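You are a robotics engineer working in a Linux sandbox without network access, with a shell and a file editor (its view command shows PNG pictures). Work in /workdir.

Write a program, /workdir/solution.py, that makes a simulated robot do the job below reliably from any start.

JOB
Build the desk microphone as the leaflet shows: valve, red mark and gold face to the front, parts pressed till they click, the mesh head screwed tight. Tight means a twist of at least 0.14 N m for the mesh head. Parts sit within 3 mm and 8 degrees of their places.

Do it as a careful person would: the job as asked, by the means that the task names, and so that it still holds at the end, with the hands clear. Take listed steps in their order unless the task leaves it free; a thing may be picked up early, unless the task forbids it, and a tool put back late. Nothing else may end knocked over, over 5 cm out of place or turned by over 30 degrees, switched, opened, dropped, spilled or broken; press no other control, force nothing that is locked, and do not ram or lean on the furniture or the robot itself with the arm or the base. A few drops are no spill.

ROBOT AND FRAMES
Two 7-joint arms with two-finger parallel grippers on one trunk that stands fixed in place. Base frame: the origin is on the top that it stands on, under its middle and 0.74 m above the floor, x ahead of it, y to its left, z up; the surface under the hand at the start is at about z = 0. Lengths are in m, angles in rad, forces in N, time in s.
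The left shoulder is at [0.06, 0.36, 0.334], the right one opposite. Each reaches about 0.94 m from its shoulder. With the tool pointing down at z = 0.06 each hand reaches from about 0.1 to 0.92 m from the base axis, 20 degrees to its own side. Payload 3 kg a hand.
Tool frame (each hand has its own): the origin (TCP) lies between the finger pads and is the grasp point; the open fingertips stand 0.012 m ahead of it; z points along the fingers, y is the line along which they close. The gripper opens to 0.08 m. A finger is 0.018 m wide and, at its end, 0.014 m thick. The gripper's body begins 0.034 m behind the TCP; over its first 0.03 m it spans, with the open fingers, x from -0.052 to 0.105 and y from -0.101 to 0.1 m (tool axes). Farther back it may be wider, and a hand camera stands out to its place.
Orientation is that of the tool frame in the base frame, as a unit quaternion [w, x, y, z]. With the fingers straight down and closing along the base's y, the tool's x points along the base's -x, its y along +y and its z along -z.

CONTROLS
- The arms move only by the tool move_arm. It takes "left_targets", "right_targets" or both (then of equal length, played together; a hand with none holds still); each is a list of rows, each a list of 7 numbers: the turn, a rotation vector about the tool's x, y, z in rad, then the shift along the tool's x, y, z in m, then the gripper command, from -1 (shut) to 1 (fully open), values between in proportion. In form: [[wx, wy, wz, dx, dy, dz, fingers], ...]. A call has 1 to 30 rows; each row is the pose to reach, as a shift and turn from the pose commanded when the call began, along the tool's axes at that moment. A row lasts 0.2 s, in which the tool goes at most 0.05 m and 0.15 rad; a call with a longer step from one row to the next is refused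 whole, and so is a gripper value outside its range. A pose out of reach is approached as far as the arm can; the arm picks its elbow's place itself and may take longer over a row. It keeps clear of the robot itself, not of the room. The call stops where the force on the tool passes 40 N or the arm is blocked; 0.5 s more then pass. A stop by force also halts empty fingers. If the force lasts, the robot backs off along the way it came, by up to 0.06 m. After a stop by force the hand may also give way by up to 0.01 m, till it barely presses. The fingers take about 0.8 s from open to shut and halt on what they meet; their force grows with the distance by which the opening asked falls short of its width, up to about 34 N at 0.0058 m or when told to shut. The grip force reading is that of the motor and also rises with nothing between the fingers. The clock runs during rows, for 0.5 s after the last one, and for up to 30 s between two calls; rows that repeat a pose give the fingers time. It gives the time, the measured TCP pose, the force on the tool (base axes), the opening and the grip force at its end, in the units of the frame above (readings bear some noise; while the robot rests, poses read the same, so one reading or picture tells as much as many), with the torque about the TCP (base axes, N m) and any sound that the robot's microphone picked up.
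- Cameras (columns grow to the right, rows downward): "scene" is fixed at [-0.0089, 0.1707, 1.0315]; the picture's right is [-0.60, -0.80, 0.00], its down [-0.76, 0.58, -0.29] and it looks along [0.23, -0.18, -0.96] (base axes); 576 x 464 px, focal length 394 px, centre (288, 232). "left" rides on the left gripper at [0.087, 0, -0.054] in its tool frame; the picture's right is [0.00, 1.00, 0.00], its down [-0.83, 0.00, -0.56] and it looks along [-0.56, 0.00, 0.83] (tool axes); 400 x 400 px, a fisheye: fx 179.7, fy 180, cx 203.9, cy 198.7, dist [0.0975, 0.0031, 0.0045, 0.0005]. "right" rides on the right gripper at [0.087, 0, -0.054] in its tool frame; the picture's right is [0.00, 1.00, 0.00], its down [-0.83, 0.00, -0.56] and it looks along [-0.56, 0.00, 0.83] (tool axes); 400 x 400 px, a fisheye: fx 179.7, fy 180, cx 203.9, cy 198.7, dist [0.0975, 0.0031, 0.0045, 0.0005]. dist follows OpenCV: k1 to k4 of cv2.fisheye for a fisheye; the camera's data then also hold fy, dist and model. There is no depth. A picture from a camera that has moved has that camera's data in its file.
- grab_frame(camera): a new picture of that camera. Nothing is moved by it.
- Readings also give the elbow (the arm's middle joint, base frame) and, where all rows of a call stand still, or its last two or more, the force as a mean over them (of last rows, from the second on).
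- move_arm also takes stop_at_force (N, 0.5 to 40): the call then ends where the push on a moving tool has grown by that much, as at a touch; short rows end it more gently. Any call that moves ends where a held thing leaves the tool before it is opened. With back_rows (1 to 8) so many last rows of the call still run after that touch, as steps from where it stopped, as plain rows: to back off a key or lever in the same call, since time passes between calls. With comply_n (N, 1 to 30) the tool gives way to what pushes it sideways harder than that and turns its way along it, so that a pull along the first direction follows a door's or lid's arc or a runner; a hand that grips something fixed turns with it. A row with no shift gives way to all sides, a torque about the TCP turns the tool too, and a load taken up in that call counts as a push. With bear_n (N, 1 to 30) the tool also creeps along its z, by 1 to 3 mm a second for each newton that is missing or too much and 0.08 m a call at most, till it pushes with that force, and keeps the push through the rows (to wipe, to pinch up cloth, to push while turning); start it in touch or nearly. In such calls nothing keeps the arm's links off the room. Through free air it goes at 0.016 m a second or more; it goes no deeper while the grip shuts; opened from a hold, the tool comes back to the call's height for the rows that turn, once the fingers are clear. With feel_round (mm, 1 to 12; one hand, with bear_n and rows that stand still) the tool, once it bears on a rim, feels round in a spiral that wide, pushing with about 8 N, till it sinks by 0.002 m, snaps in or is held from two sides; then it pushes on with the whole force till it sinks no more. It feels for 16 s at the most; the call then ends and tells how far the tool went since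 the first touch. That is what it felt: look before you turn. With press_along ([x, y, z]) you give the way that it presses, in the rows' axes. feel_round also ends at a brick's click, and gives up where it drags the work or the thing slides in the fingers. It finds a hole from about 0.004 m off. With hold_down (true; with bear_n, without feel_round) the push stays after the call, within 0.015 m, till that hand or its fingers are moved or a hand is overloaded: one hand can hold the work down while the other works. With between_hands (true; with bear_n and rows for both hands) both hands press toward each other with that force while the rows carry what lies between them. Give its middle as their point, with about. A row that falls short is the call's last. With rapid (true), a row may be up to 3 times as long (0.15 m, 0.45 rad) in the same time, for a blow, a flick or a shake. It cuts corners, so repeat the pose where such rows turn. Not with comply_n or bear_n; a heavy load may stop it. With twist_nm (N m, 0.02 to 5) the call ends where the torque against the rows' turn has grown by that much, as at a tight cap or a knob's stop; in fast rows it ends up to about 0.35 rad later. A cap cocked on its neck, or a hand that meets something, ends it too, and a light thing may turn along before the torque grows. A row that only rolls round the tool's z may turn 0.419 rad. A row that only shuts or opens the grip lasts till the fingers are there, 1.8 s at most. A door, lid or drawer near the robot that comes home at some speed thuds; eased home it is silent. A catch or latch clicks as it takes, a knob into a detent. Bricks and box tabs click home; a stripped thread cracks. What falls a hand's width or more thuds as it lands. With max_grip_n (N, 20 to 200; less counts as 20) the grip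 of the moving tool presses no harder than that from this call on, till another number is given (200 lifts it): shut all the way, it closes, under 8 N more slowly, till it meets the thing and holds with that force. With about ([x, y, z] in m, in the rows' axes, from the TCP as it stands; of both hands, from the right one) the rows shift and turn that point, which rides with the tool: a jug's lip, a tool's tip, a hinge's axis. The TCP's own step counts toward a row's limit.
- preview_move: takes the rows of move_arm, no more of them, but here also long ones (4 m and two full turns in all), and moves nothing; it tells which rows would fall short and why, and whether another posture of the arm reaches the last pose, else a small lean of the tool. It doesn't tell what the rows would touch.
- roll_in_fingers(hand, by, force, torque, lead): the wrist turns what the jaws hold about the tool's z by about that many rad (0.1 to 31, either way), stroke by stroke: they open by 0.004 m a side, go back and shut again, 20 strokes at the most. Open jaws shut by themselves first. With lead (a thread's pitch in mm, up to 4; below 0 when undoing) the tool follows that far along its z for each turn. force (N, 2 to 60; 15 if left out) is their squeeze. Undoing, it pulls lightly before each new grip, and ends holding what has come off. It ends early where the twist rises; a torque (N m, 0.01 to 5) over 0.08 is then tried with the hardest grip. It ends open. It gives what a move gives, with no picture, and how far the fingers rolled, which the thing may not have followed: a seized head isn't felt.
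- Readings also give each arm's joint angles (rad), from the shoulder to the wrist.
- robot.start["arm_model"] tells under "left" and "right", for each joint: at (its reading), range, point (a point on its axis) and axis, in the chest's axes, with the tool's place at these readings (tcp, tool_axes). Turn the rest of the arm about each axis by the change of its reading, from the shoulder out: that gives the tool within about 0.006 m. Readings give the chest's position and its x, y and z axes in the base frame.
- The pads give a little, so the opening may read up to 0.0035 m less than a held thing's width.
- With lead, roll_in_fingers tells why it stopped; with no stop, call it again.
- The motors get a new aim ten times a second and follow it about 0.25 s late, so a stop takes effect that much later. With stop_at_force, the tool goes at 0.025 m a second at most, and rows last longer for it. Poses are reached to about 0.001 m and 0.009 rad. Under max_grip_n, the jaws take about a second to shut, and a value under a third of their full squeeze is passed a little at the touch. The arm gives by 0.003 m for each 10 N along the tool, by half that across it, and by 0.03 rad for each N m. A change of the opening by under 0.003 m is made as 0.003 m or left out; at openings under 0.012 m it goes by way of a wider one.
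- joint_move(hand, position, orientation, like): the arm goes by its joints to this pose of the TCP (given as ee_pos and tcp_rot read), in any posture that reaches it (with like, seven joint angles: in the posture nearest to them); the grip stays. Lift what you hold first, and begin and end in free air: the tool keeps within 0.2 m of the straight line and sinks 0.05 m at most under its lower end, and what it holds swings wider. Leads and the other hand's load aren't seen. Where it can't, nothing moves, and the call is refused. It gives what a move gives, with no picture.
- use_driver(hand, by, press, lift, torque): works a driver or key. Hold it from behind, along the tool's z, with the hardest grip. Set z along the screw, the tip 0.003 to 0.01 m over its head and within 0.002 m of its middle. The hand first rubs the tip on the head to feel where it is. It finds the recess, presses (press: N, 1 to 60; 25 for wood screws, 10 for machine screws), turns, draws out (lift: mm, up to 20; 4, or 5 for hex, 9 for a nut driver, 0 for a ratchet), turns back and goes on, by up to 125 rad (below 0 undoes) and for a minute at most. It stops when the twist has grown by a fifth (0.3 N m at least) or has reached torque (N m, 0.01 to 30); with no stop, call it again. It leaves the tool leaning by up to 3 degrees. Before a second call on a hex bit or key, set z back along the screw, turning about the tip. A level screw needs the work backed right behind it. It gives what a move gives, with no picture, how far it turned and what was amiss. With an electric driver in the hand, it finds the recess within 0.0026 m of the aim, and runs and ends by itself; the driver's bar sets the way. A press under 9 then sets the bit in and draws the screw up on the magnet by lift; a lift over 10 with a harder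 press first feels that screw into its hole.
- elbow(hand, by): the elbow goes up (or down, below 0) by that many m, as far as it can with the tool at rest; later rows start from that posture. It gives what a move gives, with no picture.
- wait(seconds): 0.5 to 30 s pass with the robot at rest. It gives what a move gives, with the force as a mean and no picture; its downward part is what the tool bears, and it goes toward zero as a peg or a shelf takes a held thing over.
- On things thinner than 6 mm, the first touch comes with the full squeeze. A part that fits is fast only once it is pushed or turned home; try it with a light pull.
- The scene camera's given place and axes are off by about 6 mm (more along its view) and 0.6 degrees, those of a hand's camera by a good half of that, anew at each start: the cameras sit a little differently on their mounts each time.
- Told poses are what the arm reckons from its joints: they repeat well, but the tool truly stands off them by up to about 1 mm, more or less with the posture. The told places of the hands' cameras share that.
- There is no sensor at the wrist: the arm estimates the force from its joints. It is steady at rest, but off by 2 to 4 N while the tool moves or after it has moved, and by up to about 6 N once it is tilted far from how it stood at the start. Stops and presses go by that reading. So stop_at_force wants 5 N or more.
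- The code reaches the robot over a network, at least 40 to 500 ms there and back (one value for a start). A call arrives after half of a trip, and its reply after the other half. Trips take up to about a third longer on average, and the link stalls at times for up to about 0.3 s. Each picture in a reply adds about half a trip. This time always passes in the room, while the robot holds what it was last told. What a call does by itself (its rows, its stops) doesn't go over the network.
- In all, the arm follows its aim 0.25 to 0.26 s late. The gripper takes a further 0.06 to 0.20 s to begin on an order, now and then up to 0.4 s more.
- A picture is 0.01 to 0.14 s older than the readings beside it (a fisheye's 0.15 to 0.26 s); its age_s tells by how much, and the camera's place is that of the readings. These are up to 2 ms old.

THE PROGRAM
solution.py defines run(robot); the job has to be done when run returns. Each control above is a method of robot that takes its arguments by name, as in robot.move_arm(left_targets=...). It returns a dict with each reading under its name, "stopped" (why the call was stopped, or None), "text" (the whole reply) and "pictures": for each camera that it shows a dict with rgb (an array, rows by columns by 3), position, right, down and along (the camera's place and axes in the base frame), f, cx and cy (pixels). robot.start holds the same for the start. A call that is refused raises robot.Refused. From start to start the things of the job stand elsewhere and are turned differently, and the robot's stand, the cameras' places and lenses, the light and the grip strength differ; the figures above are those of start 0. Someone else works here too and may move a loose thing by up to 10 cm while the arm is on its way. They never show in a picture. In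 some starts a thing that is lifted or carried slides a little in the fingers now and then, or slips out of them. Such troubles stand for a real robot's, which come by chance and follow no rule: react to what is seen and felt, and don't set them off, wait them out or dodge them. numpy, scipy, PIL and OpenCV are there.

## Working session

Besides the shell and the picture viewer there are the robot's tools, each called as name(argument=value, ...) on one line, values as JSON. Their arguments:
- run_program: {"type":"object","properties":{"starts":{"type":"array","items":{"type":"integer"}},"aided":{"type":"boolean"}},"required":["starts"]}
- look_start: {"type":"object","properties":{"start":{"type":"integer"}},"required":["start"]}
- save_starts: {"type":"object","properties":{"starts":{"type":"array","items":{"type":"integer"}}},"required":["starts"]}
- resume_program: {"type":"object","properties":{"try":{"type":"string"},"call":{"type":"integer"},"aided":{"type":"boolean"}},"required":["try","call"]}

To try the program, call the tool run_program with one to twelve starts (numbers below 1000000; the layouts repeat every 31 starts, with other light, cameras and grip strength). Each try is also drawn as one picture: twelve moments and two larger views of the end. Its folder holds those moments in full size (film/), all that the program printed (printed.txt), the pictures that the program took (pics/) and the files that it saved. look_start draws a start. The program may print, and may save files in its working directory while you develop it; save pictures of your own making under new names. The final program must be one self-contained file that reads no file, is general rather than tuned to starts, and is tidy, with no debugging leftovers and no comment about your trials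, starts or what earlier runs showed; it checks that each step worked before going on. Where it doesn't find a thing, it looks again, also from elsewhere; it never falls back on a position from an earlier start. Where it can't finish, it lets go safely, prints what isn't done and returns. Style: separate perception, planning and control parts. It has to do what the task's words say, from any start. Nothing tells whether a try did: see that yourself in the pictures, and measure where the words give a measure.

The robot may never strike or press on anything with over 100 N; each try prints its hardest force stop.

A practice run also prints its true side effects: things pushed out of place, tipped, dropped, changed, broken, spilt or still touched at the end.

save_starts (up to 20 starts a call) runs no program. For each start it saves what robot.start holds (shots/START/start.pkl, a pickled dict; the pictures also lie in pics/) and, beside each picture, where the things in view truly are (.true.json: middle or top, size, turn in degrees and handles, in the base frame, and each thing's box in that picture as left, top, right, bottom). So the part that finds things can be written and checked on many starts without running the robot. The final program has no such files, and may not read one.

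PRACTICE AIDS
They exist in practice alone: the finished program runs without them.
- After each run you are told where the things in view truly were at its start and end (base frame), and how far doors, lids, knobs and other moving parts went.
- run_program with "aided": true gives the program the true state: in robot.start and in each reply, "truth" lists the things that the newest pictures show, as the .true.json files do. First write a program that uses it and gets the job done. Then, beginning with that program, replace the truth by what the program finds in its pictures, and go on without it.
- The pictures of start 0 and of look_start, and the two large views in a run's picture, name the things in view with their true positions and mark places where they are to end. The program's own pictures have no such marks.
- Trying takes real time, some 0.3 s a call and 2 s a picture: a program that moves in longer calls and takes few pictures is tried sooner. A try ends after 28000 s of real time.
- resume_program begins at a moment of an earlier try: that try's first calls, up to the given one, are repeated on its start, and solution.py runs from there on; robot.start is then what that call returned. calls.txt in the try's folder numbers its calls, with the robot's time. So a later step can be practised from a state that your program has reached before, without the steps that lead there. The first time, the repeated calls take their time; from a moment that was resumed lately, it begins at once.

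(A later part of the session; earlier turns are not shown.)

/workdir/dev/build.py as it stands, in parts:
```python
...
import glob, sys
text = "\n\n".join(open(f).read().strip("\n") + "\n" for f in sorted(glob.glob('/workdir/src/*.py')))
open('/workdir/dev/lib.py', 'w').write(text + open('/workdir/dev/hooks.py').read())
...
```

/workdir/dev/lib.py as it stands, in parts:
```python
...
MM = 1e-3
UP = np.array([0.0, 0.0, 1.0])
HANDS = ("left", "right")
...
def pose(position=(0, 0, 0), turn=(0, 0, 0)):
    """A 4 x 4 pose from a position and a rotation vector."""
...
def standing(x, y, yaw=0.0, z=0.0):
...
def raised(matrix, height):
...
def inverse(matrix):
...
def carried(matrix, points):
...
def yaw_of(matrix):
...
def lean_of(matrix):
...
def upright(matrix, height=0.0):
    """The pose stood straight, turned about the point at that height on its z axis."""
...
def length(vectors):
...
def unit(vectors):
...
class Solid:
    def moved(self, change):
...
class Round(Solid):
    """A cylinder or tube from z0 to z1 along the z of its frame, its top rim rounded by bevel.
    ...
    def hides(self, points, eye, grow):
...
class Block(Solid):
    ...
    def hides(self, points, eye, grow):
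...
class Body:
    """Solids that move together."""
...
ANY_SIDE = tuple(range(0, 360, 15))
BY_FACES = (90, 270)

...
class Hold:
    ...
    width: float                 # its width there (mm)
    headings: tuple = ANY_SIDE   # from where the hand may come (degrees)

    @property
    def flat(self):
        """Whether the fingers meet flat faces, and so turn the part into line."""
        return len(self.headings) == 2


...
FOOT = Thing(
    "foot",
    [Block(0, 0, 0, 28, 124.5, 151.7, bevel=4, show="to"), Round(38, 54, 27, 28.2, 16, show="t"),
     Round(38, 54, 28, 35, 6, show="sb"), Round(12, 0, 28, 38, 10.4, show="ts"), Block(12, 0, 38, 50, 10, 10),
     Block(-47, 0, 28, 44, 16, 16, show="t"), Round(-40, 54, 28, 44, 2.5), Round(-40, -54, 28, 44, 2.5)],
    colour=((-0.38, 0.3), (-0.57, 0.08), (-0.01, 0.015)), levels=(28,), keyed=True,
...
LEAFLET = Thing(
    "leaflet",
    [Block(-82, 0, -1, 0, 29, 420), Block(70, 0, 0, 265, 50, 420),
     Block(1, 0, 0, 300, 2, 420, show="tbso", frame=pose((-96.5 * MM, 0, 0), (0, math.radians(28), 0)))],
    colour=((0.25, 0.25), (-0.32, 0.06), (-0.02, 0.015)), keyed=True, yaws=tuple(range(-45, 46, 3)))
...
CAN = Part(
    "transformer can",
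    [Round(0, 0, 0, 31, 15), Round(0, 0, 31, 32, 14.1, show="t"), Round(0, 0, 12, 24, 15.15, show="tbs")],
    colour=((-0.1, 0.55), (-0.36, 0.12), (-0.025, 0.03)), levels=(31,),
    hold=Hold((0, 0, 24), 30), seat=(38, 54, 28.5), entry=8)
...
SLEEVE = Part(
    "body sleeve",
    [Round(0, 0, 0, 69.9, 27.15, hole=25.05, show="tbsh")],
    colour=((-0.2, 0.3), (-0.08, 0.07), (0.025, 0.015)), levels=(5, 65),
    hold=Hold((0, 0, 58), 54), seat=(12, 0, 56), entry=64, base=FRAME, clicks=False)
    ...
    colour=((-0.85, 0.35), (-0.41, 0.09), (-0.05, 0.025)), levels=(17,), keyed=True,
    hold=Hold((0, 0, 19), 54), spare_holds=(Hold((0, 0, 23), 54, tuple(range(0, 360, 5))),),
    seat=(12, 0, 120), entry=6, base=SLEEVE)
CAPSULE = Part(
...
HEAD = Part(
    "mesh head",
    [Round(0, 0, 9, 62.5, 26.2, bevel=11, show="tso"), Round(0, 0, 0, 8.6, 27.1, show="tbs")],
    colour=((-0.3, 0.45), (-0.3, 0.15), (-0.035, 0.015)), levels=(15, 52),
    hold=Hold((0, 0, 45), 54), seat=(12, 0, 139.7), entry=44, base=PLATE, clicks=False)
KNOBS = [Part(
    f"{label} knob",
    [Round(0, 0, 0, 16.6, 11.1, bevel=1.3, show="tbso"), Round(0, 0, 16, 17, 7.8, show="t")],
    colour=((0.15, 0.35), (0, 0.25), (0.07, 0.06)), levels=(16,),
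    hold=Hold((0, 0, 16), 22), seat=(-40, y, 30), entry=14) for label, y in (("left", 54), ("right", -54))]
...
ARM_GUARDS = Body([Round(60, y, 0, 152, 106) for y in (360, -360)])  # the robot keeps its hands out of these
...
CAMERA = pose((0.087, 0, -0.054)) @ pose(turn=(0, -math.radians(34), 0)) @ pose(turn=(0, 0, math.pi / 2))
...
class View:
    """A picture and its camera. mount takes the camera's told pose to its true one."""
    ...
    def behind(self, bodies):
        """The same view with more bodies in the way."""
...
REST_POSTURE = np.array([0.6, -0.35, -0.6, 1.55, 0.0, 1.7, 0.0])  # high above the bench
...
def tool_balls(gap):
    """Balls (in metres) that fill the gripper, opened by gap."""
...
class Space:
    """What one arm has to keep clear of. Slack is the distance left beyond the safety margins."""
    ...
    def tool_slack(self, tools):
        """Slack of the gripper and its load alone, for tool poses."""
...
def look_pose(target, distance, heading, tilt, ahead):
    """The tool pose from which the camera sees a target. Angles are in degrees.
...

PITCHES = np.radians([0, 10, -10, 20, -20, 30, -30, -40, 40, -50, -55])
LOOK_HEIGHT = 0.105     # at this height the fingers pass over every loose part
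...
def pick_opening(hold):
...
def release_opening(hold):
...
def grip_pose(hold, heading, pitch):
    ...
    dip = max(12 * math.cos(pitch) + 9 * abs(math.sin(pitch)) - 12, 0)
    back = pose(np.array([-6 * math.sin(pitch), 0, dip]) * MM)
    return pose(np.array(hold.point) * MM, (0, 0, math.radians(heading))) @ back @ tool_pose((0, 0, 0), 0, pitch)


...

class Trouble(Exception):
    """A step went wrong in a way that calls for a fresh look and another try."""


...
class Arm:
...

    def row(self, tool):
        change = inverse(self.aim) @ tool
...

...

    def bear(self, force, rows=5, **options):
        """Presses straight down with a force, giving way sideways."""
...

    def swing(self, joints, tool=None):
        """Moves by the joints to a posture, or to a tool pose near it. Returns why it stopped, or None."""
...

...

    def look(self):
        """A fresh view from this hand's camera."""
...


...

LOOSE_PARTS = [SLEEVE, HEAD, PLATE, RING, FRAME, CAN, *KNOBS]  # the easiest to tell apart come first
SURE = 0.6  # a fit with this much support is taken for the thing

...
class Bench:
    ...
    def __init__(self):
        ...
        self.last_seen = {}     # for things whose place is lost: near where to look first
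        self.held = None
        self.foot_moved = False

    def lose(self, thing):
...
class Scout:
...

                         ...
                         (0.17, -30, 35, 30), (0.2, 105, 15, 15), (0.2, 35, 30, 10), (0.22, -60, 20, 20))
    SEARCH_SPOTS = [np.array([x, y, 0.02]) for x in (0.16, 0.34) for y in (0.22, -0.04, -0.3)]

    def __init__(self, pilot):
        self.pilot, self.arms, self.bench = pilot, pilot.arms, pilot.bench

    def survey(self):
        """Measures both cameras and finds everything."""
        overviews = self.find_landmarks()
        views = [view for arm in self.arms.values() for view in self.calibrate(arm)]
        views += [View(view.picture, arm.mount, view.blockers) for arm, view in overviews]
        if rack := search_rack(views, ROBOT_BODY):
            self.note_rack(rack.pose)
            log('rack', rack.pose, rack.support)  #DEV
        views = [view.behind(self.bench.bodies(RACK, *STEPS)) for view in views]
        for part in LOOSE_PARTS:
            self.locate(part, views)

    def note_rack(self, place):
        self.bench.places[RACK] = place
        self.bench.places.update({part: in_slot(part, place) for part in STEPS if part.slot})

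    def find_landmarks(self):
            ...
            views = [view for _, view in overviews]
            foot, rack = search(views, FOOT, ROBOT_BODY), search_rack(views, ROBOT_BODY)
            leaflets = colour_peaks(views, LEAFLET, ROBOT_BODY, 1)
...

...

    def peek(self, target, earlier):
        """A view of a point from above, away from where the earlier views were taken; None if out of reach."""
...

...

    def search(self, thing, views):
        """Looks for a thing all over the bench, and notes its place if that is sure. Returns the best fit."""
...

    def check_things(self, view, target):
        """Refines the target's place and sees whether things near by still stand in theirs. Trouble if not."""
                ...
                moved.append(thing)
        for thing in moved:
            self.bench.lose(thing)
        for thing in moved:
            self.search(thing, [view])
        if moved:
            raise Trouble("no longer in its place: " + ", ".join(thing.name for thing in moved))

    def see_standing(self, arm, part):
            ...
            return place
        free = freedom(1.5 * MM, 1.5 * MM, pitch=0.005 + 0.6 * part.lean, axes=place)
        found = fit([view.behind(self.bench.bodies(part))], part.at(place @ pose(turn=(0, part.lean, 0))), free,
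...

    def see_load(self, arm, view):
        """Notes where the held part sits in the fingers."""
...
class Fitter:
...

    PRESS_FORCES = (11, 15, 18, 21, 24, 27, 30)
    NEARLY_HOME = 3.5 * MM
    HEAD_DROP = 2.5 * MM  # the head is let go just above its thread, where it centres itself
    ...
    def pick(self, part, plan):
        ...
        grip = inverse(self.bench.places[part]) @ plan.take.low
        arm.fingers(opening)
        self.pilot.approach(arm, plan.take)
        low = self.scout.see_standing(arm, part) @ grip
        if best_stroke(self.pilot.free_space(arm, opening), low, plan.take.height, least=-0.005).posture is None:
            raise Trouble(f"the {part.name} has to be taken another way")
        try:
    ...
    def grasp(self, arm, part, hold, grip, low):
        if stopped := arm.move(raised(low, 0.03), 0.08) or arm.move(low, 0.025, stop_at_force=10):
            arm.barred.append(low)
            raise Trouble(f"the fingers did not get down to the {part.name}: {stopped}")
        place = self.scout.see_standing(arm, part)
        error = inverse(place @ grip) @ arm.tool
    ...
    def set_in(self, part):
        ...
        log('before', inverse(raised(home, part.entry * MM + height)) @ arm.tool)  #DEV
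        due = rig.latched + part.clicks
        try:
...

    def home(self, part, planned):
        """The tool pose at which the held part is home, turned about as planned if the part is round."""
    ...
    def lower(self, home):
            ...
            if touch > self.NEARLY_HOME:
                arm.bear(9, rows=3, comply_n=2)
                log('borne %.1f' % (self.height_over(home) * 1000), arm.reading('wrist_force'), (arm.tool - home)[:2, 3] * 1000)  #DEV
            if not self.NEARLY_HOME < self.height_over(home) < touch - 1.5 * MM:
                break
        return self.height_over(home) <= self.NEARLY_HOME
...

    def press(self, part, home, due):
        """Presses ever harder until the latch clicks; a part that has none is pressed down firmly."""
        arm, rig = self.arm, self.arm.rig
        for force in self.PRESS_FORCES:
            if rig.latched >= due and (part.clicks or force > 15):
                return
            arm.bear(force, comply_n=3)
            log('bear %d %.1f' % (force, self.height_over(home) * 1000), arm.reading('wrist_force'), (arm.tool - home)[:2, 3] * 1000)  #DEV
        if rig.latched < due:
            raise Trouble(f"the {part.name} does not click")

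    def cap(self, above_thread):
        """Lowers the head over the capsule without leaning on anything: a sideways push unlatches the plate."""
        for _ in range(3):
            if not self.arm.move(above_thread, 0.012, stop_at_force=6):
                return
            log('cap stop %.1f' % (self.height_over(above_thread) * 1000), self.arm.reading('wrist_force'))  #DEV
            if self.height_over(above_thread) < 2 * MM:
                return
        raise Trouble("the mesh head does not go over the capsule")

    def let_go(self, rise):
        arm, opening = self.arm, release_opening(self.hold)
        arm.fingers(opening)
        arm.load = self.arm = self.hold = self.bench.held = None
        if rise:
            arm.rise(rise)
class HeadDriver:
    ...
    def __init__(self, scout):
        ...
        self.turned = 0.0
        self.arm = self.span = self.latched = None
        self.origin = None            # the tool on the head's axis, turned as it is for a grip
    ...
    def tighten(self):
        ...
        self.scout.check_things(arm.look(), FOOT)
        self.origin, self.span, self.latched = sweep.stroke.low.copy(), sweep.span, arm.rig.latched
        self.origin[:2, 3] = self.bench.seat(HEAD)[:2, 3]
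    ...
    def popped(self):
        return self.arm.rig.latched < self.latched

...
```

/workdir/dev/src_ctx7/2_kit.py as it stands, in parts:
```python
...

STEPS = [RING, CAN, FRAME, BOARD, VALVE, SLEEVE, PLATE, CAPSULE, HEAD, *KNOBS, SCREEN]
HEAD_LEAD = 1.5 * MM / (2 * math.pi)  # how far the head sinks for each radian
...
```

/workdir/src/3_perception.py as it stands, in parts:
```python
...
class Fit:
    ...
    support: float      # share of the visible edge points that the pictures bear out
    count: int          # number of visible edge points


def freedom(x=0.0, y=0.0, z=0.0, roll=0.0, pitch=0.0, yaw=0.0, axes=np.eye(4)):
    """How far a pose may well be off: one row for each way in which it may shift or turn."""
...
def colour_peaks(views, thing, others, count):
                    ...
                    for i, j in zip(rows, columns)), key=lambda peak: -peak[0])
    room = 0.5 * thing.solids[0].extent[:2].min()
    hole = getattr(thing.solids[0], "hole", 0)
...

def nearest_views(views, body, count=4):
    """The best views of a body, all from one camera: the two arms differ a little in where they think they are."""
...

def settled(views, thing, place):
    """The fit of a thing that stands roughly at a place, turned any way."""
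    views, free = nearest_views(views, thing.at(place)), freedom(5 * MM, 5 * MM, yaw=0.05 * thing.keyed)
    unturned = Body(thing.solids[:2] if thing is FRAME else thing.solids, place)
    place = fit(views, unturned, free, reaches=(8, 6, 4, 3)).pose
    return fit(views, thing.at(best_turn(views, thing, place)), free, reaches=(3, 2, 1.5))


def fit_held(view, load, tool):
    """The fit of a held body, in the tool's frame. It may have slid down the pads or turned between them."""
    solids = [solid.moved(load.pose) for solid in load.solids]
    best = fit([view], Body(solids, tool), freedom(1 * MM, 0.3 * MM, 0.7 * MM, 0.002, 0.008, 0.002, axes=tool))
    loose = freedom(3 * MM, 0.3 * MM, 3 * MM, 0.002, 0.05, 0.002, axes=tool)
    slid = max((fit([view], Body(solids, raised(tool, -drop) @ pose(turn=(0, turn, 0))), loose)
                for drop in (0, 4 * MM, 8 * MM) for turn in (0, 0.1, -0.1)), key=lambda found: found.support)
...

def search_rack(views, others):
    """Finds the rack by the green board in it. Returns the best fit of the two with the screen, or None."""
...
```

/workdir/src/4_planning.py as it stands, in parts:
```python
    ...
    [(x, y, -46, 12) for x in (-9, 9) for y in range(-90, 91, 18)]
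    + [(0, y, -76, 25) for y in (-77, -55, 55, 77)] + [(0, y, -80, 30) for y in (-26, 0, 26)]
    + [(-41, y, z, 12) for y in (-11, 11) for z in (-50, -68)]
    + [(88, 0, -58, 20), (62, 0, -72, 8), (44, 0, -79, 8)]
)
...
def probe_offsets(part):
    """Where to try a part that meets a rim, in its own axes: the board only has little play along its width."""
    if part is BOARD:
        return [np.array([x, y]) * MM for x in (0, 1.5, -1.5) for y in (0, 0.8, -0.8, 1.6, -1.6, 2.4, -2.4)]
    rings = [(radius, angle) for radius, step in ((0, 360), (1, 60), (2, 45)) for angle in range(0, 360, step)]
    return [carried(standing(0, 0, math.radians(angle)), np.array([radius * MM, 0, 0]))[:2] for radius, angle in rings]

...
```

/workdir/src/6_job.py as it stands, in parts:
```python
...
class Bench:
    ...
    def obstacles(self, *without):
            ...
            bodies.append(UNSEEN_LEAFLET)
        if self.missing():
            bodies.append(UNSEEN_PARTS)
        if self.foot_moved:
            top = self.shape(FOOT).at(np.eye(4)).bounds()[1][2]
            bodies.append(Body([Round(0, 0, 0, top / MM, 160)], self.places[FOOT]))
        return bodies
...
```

View /workdir/dev/m.png

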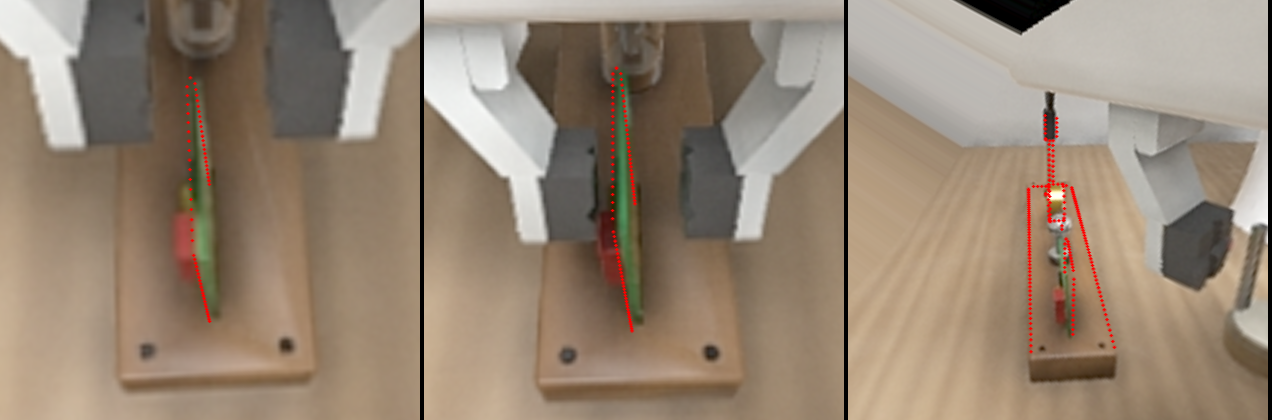

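```bash
cd /workdir && cp -r src dev/src_ctx8 && cat dev/p1.py && python - <<'E'
import re
def sub(f,a,b,n=1):
    t=open(f).read(); assert t.count(a)>=1,(f,a); open(f,'w').write(t.replace(a,b,n))
def between_(f,a,b,new):
    t=open(f).read(); i=t.index(a); j=t.index(b,i) if b else len(t); open(f,'w').write(t[:i]+new+t[j:])
# ---- planning
sub('src/4_planning.py','''    + [(0, y, -76, 25) for y in (-77, -55, 55, 77)] + [(0, y, -80, 30) for y in (-26, 0, 26)]
''','''    + [(0, y, -76, 25) for y in (-77, -55, 55, 77)] + [(0, y, -80, 30) for y in (-26, 0, 26)]
    + [(x, y, -92, 16) for x in (-7, 7) for y in (-88, -66, 66, 88)]
''')
between_('src/4_planning.py','    if part is BOARD:\n        return [np.array','    rings = ','''    if part is BOARD:
        along = sorted(np.arange(-5, 6) * 0.8, key=abs)
        return [np.array([x, y]) * MM for x, count in ((0, 11), (1.5, 7), (-1.5, 7)) for y in along[:count]]
''')
sub('src/2_kit.py','''STEPS = [RING''','''SCREEN_BERTH = [Round(-137.8, 0, -10, 10, 42, frame=FACING)]  # to keep clear of: a light touch tips the screen

STEPS = [RING''')
sub('src/6_job.py','''        if self.missing():
            bodies.append(UNSEEN_PARTS)
''','''        if self.missing():
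            bodies.append(UNSEEN_PARTS)
        if SCREEN in self.places and len(self.fitted) < STEPS.index(SCREEN):
            bodies.append(Body(SCREEN_BERTH, self.places[SCREEN]))
''')
# ---- perception
sub('src/3_perception.py','''    count: int          # number of visible edge points
''','''    count: int          # number of visible edge points
    colour: float = 0   # how well the colours suit
    close: bool = False  # whether a near view from the side took part
''')
between_('src/3_perception.py','def settled(','def fit_held','''def settled(views, thing, place):
    """The fit of a thing that stands roughly at a place, turned any way."""
    views, free = nearest_views(views, thing.at(place)), freedom(5 * MM, 5 * MM, yaw=0.05 * thing.keyed)
    unturned = Body(thing.solids[:2] if thing is FRAME else thing.solids, place)
    place = fit(views, unturned, free, reaches=(8, 6, 4, 3)).pose
    found = fit(views, thing.at(best_turn(views, thing, place)), free, reaches=(3, 2, 1.5))
    if thing is PLATE and marked_turn(views, found.pose) is None:
        found.support /= 2
    sights = [view.eye - place[:3, 3] for view in views]
    found.close = any(length(sight) < 0.33 and unit(sight)[2] < 0.94 for sight in sights)
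    return found


''')
between_('src/3_perception.py','def search_rack',None,'''def filled_rack(place):
    """The rack with the parts in it that show its place best."""
    parts = [solid.moved(in_slot(part, np.eye(4))) for part in (BOARD, CAPSULE, SCREEN) for solid in part.solids]
    return Body(RACK.solids + parts, place)


def search_rack(views):
    """Finds the rack by the green board in it. Returns the best fit, or None."""
    racks = [filled_rack(standing(*(place[:2, 3] - np.array(BOARD.slot[:2]) * MM)))
             for _, place in colour_peaks(views, BOARD, ROBOT_BODY, 4)]
    fits = [fit(nearest_views(views, rack), rack, freedom(8 * MM, 8 * MM, yaw=0.003), reaches=(8, 6, 4, 3, 2))
            for rack in racks]
    return max(fits, key=lambda found: found.support, default=None)


def fit_along_rack(view, body):
    """The fit of the rack or a part in it to a view of its front or back."""
    fits = [fit([view], Body(body.solids, body.pose @ pose((0, shift * MM, 0))),
                freedom(1 * MM, 3 * MM, axes=body.pose), reaches=(3, 2, 1.5, 1.5)) for shift in range(-9, 10, 3)]
    return max(fits, key=lambda found: found.support)


def fit_racked(view, part, place):
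    """The fit of a part in its slot. Unless it shows well as it should stand, it may lean any way."""
    free = freedom(1.5 * MM, (0.4 if part.hold.flat else 1.5) * MM, pitch=0.005 + 0.6 * part.lean, axes=place)
    found = fit([view], part.at(place @ pose(turn=(0, part.lean, 0))), free, reaches=(5, 4, 3, 2, 1.5, 1.5))
    if found.support >= 0.4:
        return found
    free = freedom(1 * MM, 1 * MM, roll=0.03, pitch=0.03, axes=place)
    return max((fit([view], part.at(place @ pose(turn=(roll, pitch, 0))), free, reaches=(8, 6, 4, 3, 2, 1.5))
                for roll, pitch in itertools.product(np.linspace(-0.12, 0.12, 5), repeat=2)),
               key=lambda found: found.support)


def search(views, things, others):
    """Looks for things that stand anywhere on the bench, clear of the other bodies. Returns a fit for each one seen.

    Some things look alike, so the best matches have the first choice of places.
    """
    options, chosen = [], {}
    for thing in things:
        peaks = colour_peaks(views, thing, others, 5)
        options += [(thing, replace(settled(views, thing, place), colour=score))
                    for score, place in peaks if score > 0.45 * peaks[0][0]]
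    for thing, found in sorted(options, key=lambda option: -option[1].support - 0.5 * option[1].colour):
        if thing not in chosen and has_room(thing, found.pose, [rival.at(its.pose) for rival, its in chosen.items()]):
            chosen[thing] = found
    return chosen
''')
between_('src/3_perception.py','    room = 0.5 * thing','def nearest_views','''    return [(score, place) for score, place in peaks[:40] if has_room(thing, place, others)][:count]


def has_room(thing, place, others):
    """Whether a thing can stand at a place, given the other bodies. A tube may stand over a small thing."""
    plan, middle = thing.solids[0], place[:3, 3] + UP * 8 * MM
    return all(body.distance(middle) > 0.5 * plan.extent[:2].min() for body in others
               if body.solids[0].extent[:2].max() > getattr(plan, "hole", 0))


''')
E
```

```text
"planner on the true layouts"
from s1 import *
import lib
def bench(n):
    S,P=start(n); s=P['valve'][1,3]+0.275; rack=standing(0.315,-0.305+s)
    places={PART[k]:v for k,v in P.items() if k in PART}; places[LEAFLET]=P['leaflet']; places[RACK]=rack
    for p in STEPS:
        if p.slot: places[p]=in_slot(p,rack)
    return places,[Body([x],rack) for x in ROOM]
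if __name__=='__main__':
  for n in map(int,sys.argv[1:]) if sys.argv[1:] else range(31):
    places,room=bench(n); out=[]; t=time.time()
    def obs(*w): return room+[t_.at(p) for t_,p in places.items() if t_ not in w]
    def spaces(part,hold): return [(Space(h,obs(),REST_POSTURE,pick_opening(hold)),Space(h,obs(part),REST_POSTURE,release_opening(hold))) for h in HANDS]
    def desc(b): return '%s%.0f c%.0f s%.0f'%(b.hand[0],-math.degrees(math.asin(b.take.low[2,0])),b.cost,b.take.slack*1000) if b.hand else 'NONE'
    for part in STEPS:
        seat=places[FOOT]@pose(np.array(part.seat)*MM); nm=part.name.split()[-1][:4]
        best=plan_transfer(part,part.hold,places[part],seat,spaces(part,part.hold))
        if best.cost>6: out.append(nm+':'+desc(best))
        if best.hand is None:
            for spot in parking_spots(obs(part),3):
                T=standing(*spot,yaw_of(seat))
                b=cheapest(plan_transfer(part,h,places[part],T,spaces(part,h)) for h in (part.hold,*part.spare_holds))
                old=places[part]; places[part]=T; c=plan_transfer(part,part.hold,T,seat,spaces(part,part.hold)); places[part]=old
                out.append('park %s %s then %s;'%((spot*1000).round(),desc(b),desc(c)))
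        places[part]=seat
        if part is HEAD:
            sw=cheapest(plan_sweep(Space(h,obs(),REST_POSTURE,0.062),seat[:3,3]+UP*0.0345,yaw_of(seat),0.5) for h in HANDS)
            out.append('sweep '+('%s %.0f -%.1f +%.1f s%.0f'%(sw.hand[0],math.degrees(wrapped(yaw_of(sw.stroke.low)+math.pi-yaw_of(seat))),sw.back,sw.forth,sw.stroke.slack*1000) if sw.hand else 'NONE'))
    print(n,' '.join(out),'%.0fs'%(time.time()-t),flush=True)
```

```bash
cd /workdir && cat > dev/ed.py <<'E'
def sub(f,a,b,n=1):
    f='/workdir/src/'+F[f]; t=open(f).read(); assert t.count(a)>=1,(f,a); open(f,'w').write(t.replace(a,b,n))
def span(f,a,b,new):
    f='/workdir/src/'+F[f]; t=open(f).read(); i=t.index(a); j=t.index(b,i) if b else len(t); open(f,'w').write(t[:i]+new+t[j:])
F={0:'0_head.py',1:'1_geometry.py',2:'2_kit.py',3:'3_perception.py',4:'4_planning.py',5:'5_control.py',6:'6_job.py'}
E
cd dev && python - <<'E'
from ed import *
sub(5,'''

class Trouble''','''ARM_GIVE = np.array([0.15, 0.15, 0.3]) * MM  # for each newton on the tool, along its axes


class Trouble''')
span(5,'    def bear(self','    def swing','''    def push(self, force):
        """Presses straight down harder by a force, and gives way to what clearly pushes sideways."""
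        aside, axes = self.force[:2], self.aim[:3, :3]
        change = np.append(unit(aside) * max(length(aside) - 2, 0), -force)
        return self.move(pose(axes @ (ARM_GIVE * (change @ axes))) @ self.aim, 0.01)

    def ease(self):
        """Takes the aim back to where the tool stands, so that it presses no more."""
        return self.move(pose((self.tool - self.aim)[:3, 3]) @ self.aim, 0.02)

''')
sub(5,'''    def row(self''','''    @property
    def force(self):
        return np.array(self.reading("wrist_force"))

    def row(self''')
# ---- bench
sub(6,'''LOOSE_PARTS = [SLEEVE, HEAD, PLATE, RING, FRAME, CAN, *KNOBS]  # the easiest to tell apart come first
''','''LOOSE_PARTS = [part for part in STEPS if not part.slot]
''')
sub(6,'''        self.held = None
        self.foot_moved = False
''','''        self.latches = 0        # how many should be heard to hold, with the parts fitted so far
        self.held = None
        self.foot_moved = False

    def find(self, thing, place):
        self.places[thing] = place
        self.last_seen.pop(thing, None)
        self.foot_moved &= thing is not FOOT
''')
# ---- scout
span(6,'''    SEARCH_SPOTS =''','    def note_rack','''    SEARCH_SPOTS = [np.array([x, y, 0.02]) for x in (0.16, 0.34) for y in (0.22, -0.04, -0.3)]
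    ACROSS_RACK = (0, 15, -15, 180, 165, -165)  # headings from which the flat parts show their faces

    def __init__(self, pilot):
        self.pilot, self.arms, self.bench = pilot, pilot.arms, pilot.bench

    def survey(self):
        """Measures both cameras and finds everything."""
        overviews = self.find_landmarks()
        views = [view for arm in self.arms.values() for view in self.calibrate(arm)]
        views += [View(view.picture, arm.mount, view.blockers) for arm, view in overviews]
        rack = filled_rack(self.bench.places[RACK])
        if view := self.peek(carried(rack.pose, UP * 0.03), headings=self.ACROSS_RACK):
            views.append(view)
            rack.pose = fit_along_rack(view, rack).pose
        found = fit(nearest_views(views, rack), rack, freedom(3 * MM, 1 * MM, yaw=0.003))
        log('rack', rack.pose, found.pose, found.support)  #DEV
        self.note_rack(found.pose)
        self.locate_missing(views)

''')
sub(6,'foot, rack = search(views, FOOT, ROBOT_BODY), search_rack(views, ROBOT_BODY)','foot, rack = search(views, [FOOT], ROBOT_BODY).get(FOOT), search_rack(views)')
span(6,'    def peek(','    def look(','''    def peek(self, target, earlier=(), headings=range(0, 360, 45), arms=()):
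        """A slanting view of a point, away from where the earlier views were taken; None if out of reach."""
        in_the_way = [body for body in ROBOT_BODY + self.bench.bodies() if body.distance(target) > 0.015]
        options = []
        for arm in arms or [arm for arm in self.arms.values() if arm.load] or self.arms.values():
            space = Space(arm.hand, self.bench.obstacles(), REST_POSTURE, arm.opening, arm.load)
            for distance, heading, (tilt, ahead) in itertools.product((0.2, 0.28, 0.4), headings, ((25, 20), (40, 25))):
                tool = look_pose(target, distance, heading, tilt, ahead)
                eye = carried(tool, CAMERA[:3, 3])
                if any(body.hides(target[None], eye, 0.005)[0] for body in in_the_way):
                    continue
                stroke = best_stroke(space, tool, 0, arm.joints, least=0)
                repeats = sum(length(view.eye - eye) < 0.08 for view in earlier)
                if stroke.posture is not None:
                    options.append((stroke.cost + 2 * repeats + 20 * distance - tilt / 20, arm, tool))
        for _, arm, tool in sorted(options, key=lambda option: option[0])[:3]:
            self.pilot.take_turn(arm)
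            if self.pilot.reach(arm, tool):
                return self.look(arm)
        return None

''')
span(6,'    def search(self','    def check_things','''    def search(self, things, views):
        """Looks for things all over the bench and notes the places that are sure. Returns the doubtful places."""
        shapes = {self.bench.shape(thing): thing for thing in things}
        views = [view.behind(self.bench.bodies(*things)) for view in views]
        doubtful = []
        for shape, found in search(views, shapes, ROBOT_BODY + self.bench.surroundings(*things)).items():
            log('search', shape.name, found.pose, found.support, found.colour, found.close)  #DEV
            if found.support >= SURE and (found.close or shapes[shape] is FOOT):
                self.bench.find(shapes[shape], found.pose)
            elif found.support >= 0.3:
                doubtful.append(carried(found.pose, UP * 0.03))
        return doubtful

    def locate_missing(self, views=()):
        """Finds every thing whose place is not known: looks closer at doubtful places, then all over the bench."""
        views, visited = list(views), []
        hints = [np.append(self.bench.last_seen[thing][:2], 0.02)
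                 for thing in self.bench.missing() if thing in self.bench.last_seen]
        spots = hints + sorted(self.SEARCH_SPOTS, key=lambda spot: sum(length(spot - hint) for hint in hints))
        while self.bench.missing():
            doubtful = self.search(self.bench.missing(), views) if views else []
            targets = [spot for spot in doubtful if sum(length(spot - other) < 0.03 for other in visited) < 2]
            if not targets and self.bench.missing():
                if not spots:
                    self.start_afresh()
                targets = [spots.pop(0)]
            for target in targets:
                visited.append(target)
                if view := self.peek(target, views):
                    views.append(view)

    def start_afresh(self):
        """A thing that is nowhere to be seen may have been taken for another one, so all are to be found anew."""
        names = ", ".join(thing.name for thing in self.bench.missing())
        for part in LOOSE_PARTS:
            if part in self.bench.places:
                self.bench.lose(part)
        raise Trouble(f"not to be seen: {names}")

''')
sub(6,'''        for thing in moved:
            self.search(thing, [view])
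        if moved:
''','''        if moved:
            self.search(moved, [view])
''')
span(6,'''        free = freedom(1.5 * MM, 1.5 * MM, pitch=0.005''','    def see_load','''        found = fit_racked(view.behind(self.bench.bodies(part)), part, upright(place))
        log('   racked', found.pose, found.support, found.count)  #DEV
        if found.support < 0.3:
            raise Trouble(f"the {part.name} is not in the rack")
        tipped = lean_of(found.pose) > 2 * part.lean + 0.03
        self.bench.places[part] = found.pose if tipped else upright(found.pose, 6 * MM)
        return self.bench.places[part]

    def see_face(self, arm, part):
        """Measures a flat part's place along the rack, which the hand cannot see once it stands over the part."""
        place = self.bench.places[part]
        target = carried(place, UP * part.levels[0] * MM)
        if view := self.peek(target, headings=self.ACROSS_RACK, arms=[arm]):
            found = fit_along_rack(view.behind(self.bench.bodies(part)), part.at(place @ pose(turn=(0, part.lean, 0))))
            log('   face', found.pose, found.support, found.count, view.eye * 1000)  #DEV
            if found.support >= 0.5:
                self.bench.places[part] = pose((found.pose - place)[:3, 3]) @ place

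''')
# ---- fitter
sub(6,'''    PRESS_FORCES = (11, 15, 18, 21, 24, 27, 30)
''','''    FIRM, HARDEST = 13, 30  # presses: for a part without a latch, and the most for one with (N)
''')
sub(6,'''        arm.fingers(opening)
        self.pilot.approach(arm, plan.take)
''','''        arm.fingers(opening)
        if part.slot and plan.hold.flat:
            self.scout.see_face(arm, part)
        self.pilot.approach(arm, plan.take)
''')
sub(6,'''            arm.barred.append(low)
            raise Trouble(f"the fingers did not get down to the {part.name}: {stopped}")
''','''            log('stop', stopped[:60])  #DEV
            arm.barred.append(low)
            if not part.slot:
                self.bench.lose(part)
            raise Trouble(f"the fingers did not get down to the {part.name}")
''')
span(6,'''        due = rig.latched + part.clicks''','    def home(','''        due = self.bench.latches + part.clicks
        try:
            if part is HEAD:
                self.cap(raised(home, self.HEAD_DROP))
            else:
                self.enter(part, home)
                self.fasten(part, home, due)
        except Trouble:
            arm.move(raised(home, stroke.height), 0.03, stop_at_force=25)
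            raise
        self.bench.fitted[part] = inverse(self.bench.places[FOOT]) @ self.bench.seat(part)
        self.bench.latches = max(due, rig.latched)
        self.let_go(stroke.height + 0.01)
        if rig.latched < due and part is not HEAD or not self.scout.see_fitted(arm, part):
            raise Defect(f"the {part.name} did not stay in its place")

''')
sub(6,'''                arm.bear(9, rows=3, comply_n=2)
''','''                arm.push(7)
                arm.push(4)
''')
sub(6,'''                log('borne %.1f' % (self.height_over(home) * 1000), arm.reading('wrist_force'), (arm.tool - home)[:2, 3] * 1000)  #DEV
''','''                log('borne %.1f' % (self.height_over(home) * 1000), arm.reading('wrist_force'), (arm.tool - home)[:2, 3] * 1000)  #DEV
                arm.ease()
''')
span(6,'    def press(self','    def cap(','''    def press(self, part, home, due):
        """Presses ever harder until the latch clicks; a part that has none is pressed down firmly."""
        arm, rig = self.arm, self.arm.rig
        P = []  #DEV
        for step in (8, *[3] * 14):
            arm.push(step)
            P.append('%.1f:%.0f,%.0f,%.0f' % (self.height_over(home) * 1000, *arm.force))  #DEV
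            pressed = rig.latched >= due and (part.clicks or arm.force[2] >= self.FIRM)
            if pressed or arm.force[2] >= self.HARDEST or self.height_over(home) < -4 * MM:
                break
        log('press', *P)  #DEV
        arm.ease()
        if rig.latched < due:
            raise Trouble(f"the {part.name} does not click")

    def fasten(self, part, home, due):
        """Presses a part home and opens the fingers; once more if a latch is heard to come loose at that."""
        for _ in range(3):
            self.press(part, home, due)
            self.arm.fingers(release_opening(self.hold), rows=3)
            if self.arm.rig.latched >= due:
                return
            self.arm.fingers(0)
        raise Trouble(f"the {part.name} does not stay latched")

''')
sub(6,'''        arm.fingers(opening)
        arm.load = self.arm =''','''        if arm.opening != opening:
            arm.fingers(opening)
        arm.load = self.arm =''')
sub(6,'self.arm = self.span = self.latched = None','self.arm = self.span = None')
sub(6,'self.origin, self.span, self.latched = sweep.stroke.low.copy(), sweep.span, arm.rig.latched','self.origin, self.span = sweep.stroke.low.copy(), sweep.span')
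sub(6,'return self.arm.rig.latched < self.latched','return self.arm.rig.latched < self.bench.latches')
E
sed -i 's/    rig.latched = S\[.latched.\]/    rig.latched = bench.latches = S["latched"]/' hooks.py; python build.py dev
cat > /workdir/dev/p1.py <<'E'
"planner on the true layouts"
from s1 import *
import lib
from multiprocessing import Pool
def bench(n):
    S,P=start(n); s=P['valve'][1,3]+0.275; rack=standing(0.315,-0.305+s); B=Bench()
    B.places={PART[k]:v for k,v in P.items() if k in PART}; B.places[LEAFLET]=P['leaflet']; B.places[RACK]=rack
    for p in STEPS:
        if p.slot: B.places[p]=in_slot(p,rack)
    return B
def one(n):
    B=bench(n); out=[]; t=time.time(); obs=B.obstacles; places=B.places
    def spaces(part,hold): return [(Space(h,obs(),REST_POSTURE,pick_opening(hold)),Space(h,obs(part),REST_POSTURE,release_opening(hold))) for h in HANDS]
    def desc(b): return '%s%.0f c%.0f s%.0f'%(b.hand[0],-math.degrees(math.asin(b.take.low[2,0])),b.cost,b.take.slack*1000) if b.hand else 'NONE'
    for part in STEPS:
        seat=B.seat(part); nm=part.name.split()[-1][:4]
        best=plan_transfer(part,part.hold,places[part],seat,spaces(part,part.hold))
        if best.cost>7: out.append(nm+':'+desc(best))
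        if best.cost>7 and not part.slot:
            for spot in parking_spots(obs(part),1):
                T=standing(*spot,yaw_of(seat))
                b=cheapest(plan_transfer(part,h,places[part],T,spaces(part,h)) for h in (part.hold,*part.spare_holds))
                out.append('(park %s)'%desc(b))
        del places[part]; B.fitted[part]=pose(np.array(part.seat)*MM)
        if part is HEAD:
            sw=cheapest(plan_sweep(Space(h,obs(),REST_POSTURE,0.07),seat[:3,3]+UP*0.0345,yaw_of(seat)) for h in HANDS)
            if sw.span<1.2: out.append('sweep %.1f'%sw.span)
    return '%d %s'%(n,' '.join(out))
if __name__=='__main__':
    with Pool(2) as p: print(*p.map(one,list(map(int,sys.argv[1:])) or range(31)),sep='; ')
E
time OMP_NUM_THREADS=1 python p1.py
```

```text
2112 lines
0 ; 1 ; 2 ; 3 ; 4 fram:l-55 c20 s-2 (park l0 c2 s4); 5 ; 6 ; 7 ; 8 ; 9 ; 10 ; 11 ; 12 ; 13 plat:l30 c16 s-0 (park l30 c15 s-1); 14 ; 15 plat:l20 c18 s-2 (park l20 c17 s-2); 16 ; 17 plat:NONE (park NONE); 18 ; 19 ; 20 ; 21 ; 22 fram:NONE (park l10 c3 s4); 23 ; 24 ; 25 fram:NONE (park l10 c3 s4) plat:l20 c16 s-3 (park l20 c15 s-2); 26 ; 27 ; 28 ; 29 ; 30 
real	6m1.292s
user	11m31.823s
sys	0m4.546s
```

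```bash
cd /workdir/dev && cat > /tmp/a.py <<'E'
import sys; sys.path.insert(0,'/workdir/dev')
from p1 import *
def go(a):
    n,berth=a; B=bench(n)
    for part in STEPS[:6]: del B.places[part]; B.fitted[part]=pose(np.array(part.seat)*MM)
    lib.SCREEN_BERTH[:]=[Round(-137.8,0,-2.8-berth,2.8+berth,34.7+berth,frame=FACING)]
    part=PLATE; obs=B.obstacles; out=[]
    def spaces(part,hold): return [(Space(h,obs(),REST_POSTURE,pick_opening(hold)),Space(h,obs(part),REST_POSTURE,release_opening(hold))) for h in HANDS]
    T=standing(*parking_spots(obs(part),1)[0],yaw_of(B.seat(part)))
    for h,tg in ((part.hold,B.seat(part)),(part.spare_holds[0],T)):
        b=plan_transfer(part,h,B.places[part],tg,spaces(part,h))
        if b.hand:
            low=b.take.low; tb=tool_balls(.07); d=min((SCREEN.at(B.places[SCREEN]).distance(carried(raised(low,z),tb[:,:3]))-tb[:,3]).min() for z in np.linspace(0,b.take.height,20))
            g=(ARM_GUARDS.distance(carried(low,tb[:,:3]))-tb[:,3]).min()
            out.append('%s p%.0f h%.0f c%.0f s%.0f scr%.0f guard%.0f'%(b.hand[0],-math.degrees(math.asin(low[2,0])),math.degrees(math.atan2(-low[1,0],-low[0,0])),b.cost,b.take.slack*1000,d*1000,g*1000))
        else: out.append('NONE')
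    return n,berth,(B.places[PLATE][:2,3]*1000).round().tolist(),round(B.places[SCREEN][1,3],3),out
with Pool(2) as p:
    for x in p.map(go,[(n,b) for n in (13,15,17,25) for b in (0,7)]): print(*x)
E
time OMP_NUM_THREADS=1 python /tmp/a.py
```

```text
13 0 [185.0, -321.0] -0.405 ['l p30 h-140 c15 s-0 scr17 guard2', 'l p30 h-140 c15 s-0 scr17 guard2']
13 7 [185.0, -321.0] -0.405 ['l p30 h-140 c16 s-0 scr17 guard2', 'l p30 h-135 c15 s-1 scr21 guard1']
15 0 [202.0, -384.0] -0.455 ['l p20 h-154 c5 s2 scr17 guard4', 'l p20 h-154 c4 s2 scr17 guard4']
15 7 [202.0, -384.0] -0.455 ['l p20 h-154 c17 s-2 scr17 guard4', 'l p20 h-154 c17 s-2 scr17 guard4']
17 0 [191.0, -361.0] -0.455 ['NONE', 'l p-55 h26 c20 s-2 scr2 guard5']
17 7 [191.0, -361.0] -0.455 ['NONE', 'NONE']
25 0 [197.0, -348.0] -0.455 ['l p20 h-167 c16 s-3 scr40 guard-1', 'l p-50 h23 c6 s1 scr8 guard4']
25 7 [197.0, -348.0] -0.455 ['l p20 h-167 c16 s-3 scr40 guard-1', 'l p20 h-177 c15 s-2 scr54 guard0']
real	0m10.117s
user	0m18.816s
sys	0m0.314s
```

```bash
cd /workdir/dev && cat > /tmp/a.py <<'E'
import sys; sys.path.insert(0,'/workdir/dev')
from p1 import *
def go(n):
    B=bench(n)
    for part in STEPS[:6]: del B.places[part]; B.fitted[part]=pose(np.array(part.seat)*MM)
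    S={h:Space(h,B.obstacles(),REST_POSTURE,0.066) for h in HANDS}; P=B.places[PLATE]; P=standing(*P[:2,3]); opts=[]
    for p in range(-65,66,5):
        for hd in range(-180,180,4):
            for off in (0,-5,5):
                low=P@pose((0,0,0.023),(0,0,math.radians(hd)))@pose((off*MM,0,0))@grip_pose(Hold((0,0,0),54),0,math.radians(p))
                s=S['left'].tool_slack(np.array([raised(low,z) for z in (0,.03,.06,.085)])).min()
                if s>-0.002: opts.append((s,p,hd,off,low))
    out=[]
    for s,p,hd,off,low in sorted(opts,key=lambda o:-o[0])[:150]:
        for h in HANDS:
            b=best_stroke(S[h],low,0.085)
            if b.posture is not None and not any(o[1]==h and abs(o[2]-p)<11 and abs(o[3]-hd)<20 for o in out): out.append((round(b.slack*1000,1),h,p,hd,off,round(b.cost,1)))
    return n,len(opts),sorted(out,reverse=True)[:4]
with Pool(2) as p:
    for x in p.map(go,(13,15,17,25)): print(*x)
E
time OMP_NUM_THREADS=1 python /tmp/a.py | sed 's/np.float64//g'
```

```text
13 86 [((4.1), 'left', 30, -136, -5, (2.1)), ((-0.4), 'left', -50, 56, 5, (12.8)), ((-0.8), 'right', -55, 56, 5, (14.4)), ((-1.6), 'left', 25, -156, -5, (15.0))]
15 104 [((-0.8), 'left', 20, -156, 0, (14.5))]
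17 72 [((-1.9), 'left', 25, -152, -5, (26.6)), ((-2.9), 'left', -50, 8, 5, (27.2))]
25 123 [((3.0), 'left', 20, -172, -5, (1.9)), ((2.1), 'left', 25, -136, -5, (1.9)), ((-0.7), 'left', -50, 4, 0, (14.5)), ((-0.9), 'left', -45, 44, 5, (13.0))]
real	0m13.266s
user	0m25.476s
sys	0m0.192s
```

```bash
cd /workdir/dev && cat > /tmp/a.py <<'E'
import sys; sys.path.insert(0,'/workdir/dev')
from p1 import *
def go(n):
    B=bench(n)
    for part in STEPS[:6]: del B.places[part]; B.fitted[part]=pose(np.array(part.seat)*MM)
    S={h:Space(h,B.bodies(PLATE),REST_POSTURE,0.066) for h in HANDS}; P=B.places[PLATE]; P=standing(*P[:2,3]); opts=[]; tb=tool_balls(.066)
    named={'scr':SCREEN.at(B.places[SCREEN]),'cap':CAPSULE.at(B.places[CAPSULE]),'rack':RACK.at(B.places[RACK]),'guard':ARM_GUARDS}; 
    def terms(low):
        c=np.array([carried(raised(low,z),tb[:,:3]) for z in np.linspace(0,.085,6)]); return {k:(b.distance(c)-tb[:,3]).min()*1000 for k,b in named.items()}
    for p in range(-65,66,5):
        for hd in range(-180,180,4):
            for z,off in ((19,0),(19,-3),(23,0),(15,0),(15,-5)):
                low=P@pose((0,0,z*MM),(0,0,math.radians(hd)))@pose((off*MM,0,0))@grip_pose(Hold((0,0,0),54),0,math.radians(p))
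                if (ARM_GUARDS.distance(carried(low,tb[:,:3]))-tb[:,3]).min()<0.001: continue
                t=terms(low); s=min(t['scr']-8,t['cap']-3,t['rack']-3,t['guard']-2)
                if s>-4: opts.append((s,p,hd,z,off,low,t))
    out=[]
    for s,p,hd,z,off,low,t in sorted(opts,key=lambda o:-o[0])[:150]:
        for h in HANDS:
            b=best_stroke(S[h],low,0.085)
            if b.posture is not None and not any(o[1]==h and abs(o[2]-p)<11 and abs(o[3]-hd)<20 and o[4:6]==(z,off) for o in out): out.append((round(s,1),h,p,hd,z,off,round(b.slack*1000),' '.join('%s%.0f'%kv for kv in t.items())))
    return n,len(opts),sorted(out,reverse=True)[:6]
with Pool(2) as p:
    for x in p.map(go,(15,17)): print(x[0],*x[2],sep='\n')
E
time OMP_NUM_THREADS=1 python /tmp/a.py | sed 's/np.float64//g'
```

```text
15
((2.8), 'left', 20, -152, 19, -3, 1, 'scr13 cap13 rack6 guard6')
((2.0), 'left', 20, -152, 23, 0, 2, 'scr16 cap13 rack10 guard4')
((2.0), 'left', 20, -152, 19, 0, 2, 'scr16 cap13 rack6 guard4')
((1.4), 'left', 15, -152, 15, -5, 1, 'scr18 cap13 rack10 guard3')
((-1.2), 'left', 20, -156, 15, 0, -1, 'scr19 cap5 rack2 guard4')
17
((-2.5), 'right', -55, 28, 23, 0, -2, 'scr6 cap1 rack11 guard4')
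((-2.5), 'left', -55, 28, 23, 0, -2, 'scr6 cap1 rack11 guard4')
real	0m3.738s
user	0m5.863s
sys	0m0.154s
```

```bash
cd /workdir/dev && python - <<'E'
from ed import *
sub(2,'''    headings: tuple = ANY_SIDE   # from where the hand may come (degrees)
''','''    headings: tuple = ANY_SIDE   # from where the hand may come (degrees)
    setback: float = 0           # how far the pads stay back from that point, toward the camera (mm)
''')
sub(2,'''BY_FACES =''','''FINE_STEPS = tuple(range(0, 360, 4))
BY_FACES =''')
sub(2,'''spare_holds=(Hold((0, 0, 23), 54, tuple(range(0, 360, 5))),),
''','''
    spare_holds=(Hold((0, 0, 23), 54, FINE_STEPS), Hold((0, 0, 19), 54, FINE_STEPS, setback=5)),
''')
sub(2,'hold=Hold((0, 0, 19), 54), \n','hold=Hold((0, 0, 19), 54),\n')
sub(2,'Round(-137.8, 0, -10, 10, 42, frame=FACING)','Round(-137.8, 0, -7, 7, 39, frame=FACING)')
sub(4,'[-6 * math.sin(pitch), 0, dip]','[-6 * math.sin(pitch) - hold.setback, 0, dip]')
sub(4,'20, -20, 30, -30','20, -20, 25, 30, -30')
E
python build.py dev; time OMP_NUM_THREADS=1 python p1.py 13 15 17 25
```

```text
2115 lines
13 plat:l30 c16 s-0 (park l30 c5 s4); 15 ; 17 plat:NONE (park NONE); 25 fram:NONE (park l10 c3 s4)
real	0m50.327s
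user	1m38.002s
sys	0m0.864s
```

```bash
cd /workdir/dev && cat e_prev.py | head -50; ls ../runs | tr '\n' ' ' | cut -c1-1500; grep -l preview ../runs/*/calls.txt
```

```text
import sys; sys.path.insert(0,'/workdir/dev')
from exp import *
def run(robot):
    rig=Rig(robot); out=[]; rng=np.random.default_rng(1)
    def space(h): return Space(h,[Body([Block(300,0,0,190,600,1200)])],rig.arms[other_hand(h)].joints,0.06)
    def go(h,q):
        p=space(h).route(rig.arms[h].joints,q); return p is not None and not rig.arms[h].follow(p)
    for h in HANDS: rig.arms[h].fingers(0.06); go(h,REST_POSTURE)
    for h,s in (('left',1),('right',-1)):
        a=rig.arms[h]
        for (x,y),yaws in (((0.3,-0.2),(-60,-20,20,60,100)),((0.3,0.15),(-100,-50,0,50)),((0.25,0),(-90,-45,0,45))):
            for yaw in yaws:
                T=tool_pose((x,s*y,0.26),s*math.radians(yaw)); st=best_stroke(space(h),T,0,a.joints)
                if st.posture is None or not go(h,st.posture): print('skip',h,x,y,yaw); continue
                for k in range(7):
                    z=rng.uniform(0.015,0.2); pitch=rng.choice([0,0,0.17,-0.17,-0.35,0.35])
                    cy={-0.2:-0.36,0.15:0.36,0:0}[y]; ang=math.radians(rng.uniform(-10,70) if y<0 else rng.uniform(-70,10) if y>0 else rng.uniform(-50,50))
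                    c=np.array([0.06 if y else 0,s*cy,z]); d=np.array([math.cos(ang),s*math.sin(ang),0])
                    A=tool_pose(c+0.27*d,s*math.radians(yaw),pitch); B=tool_pose(c+0.05*d,s*math.radians(yaw),pitch)
                    rows=[a.row(A)]+[a.row(nudged(A,np.r_[-d*0.22*i/22,0,0,0])) for i in range(1,23)]
                    r=robot.preview_move(**{h+'_targets':rows})
                    out.append(dict(hand=h,q=a.joints,other=rig.arms[other_hand(h)].joints,A=A,d=d,text=r['text']))
        go(h,REST_POSTURE)
    pickle.dump(out,open('prev.pkl','wb')); print(len(out)); print(out[0]['text'][:900])
003_start3 004_start3 005_start3 006_start3 007_start3 008_start9 009_start9 010_start9 011_start9 012_start9 013_start9 014_start31 014_start35 014_start36 014_start37 014_start39 014_start42 014_start46 014_start48 014_start52 014_start54 014_start56 014_start58 015_start37 015_start54 016_start33 016_start40 017_start33 018_start33 019_start33 020_start33 021_start33 022_start33 023_start33 024_start33 025_start33 026_start33 027_start33 028_start33 029_start33 030_start33 031_start33 032_start33 033_start33 034_start33 035_start33 036_start33 037_start33 038_start33 039_start33 040_start33 041_start33 042_start33 043_start33 044_start64 044_start71 044_start87 045_start100 045_start101 045_start102 045_start103 045_start104 045_start105 046_start103 047_start103 048_start103 049_start103 050_start103 051_start103 052_start102 053_start103 054_start103 055_start103 056_start104 057_start105 058_start106 058_start107 058_start108 058_start109 058_start110 058_start111 058_start112 058_start113 
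../runs/005_start3/calls.txt
../runs/007_start3/calls.txt
../runs/017_start33/calls.txt
```

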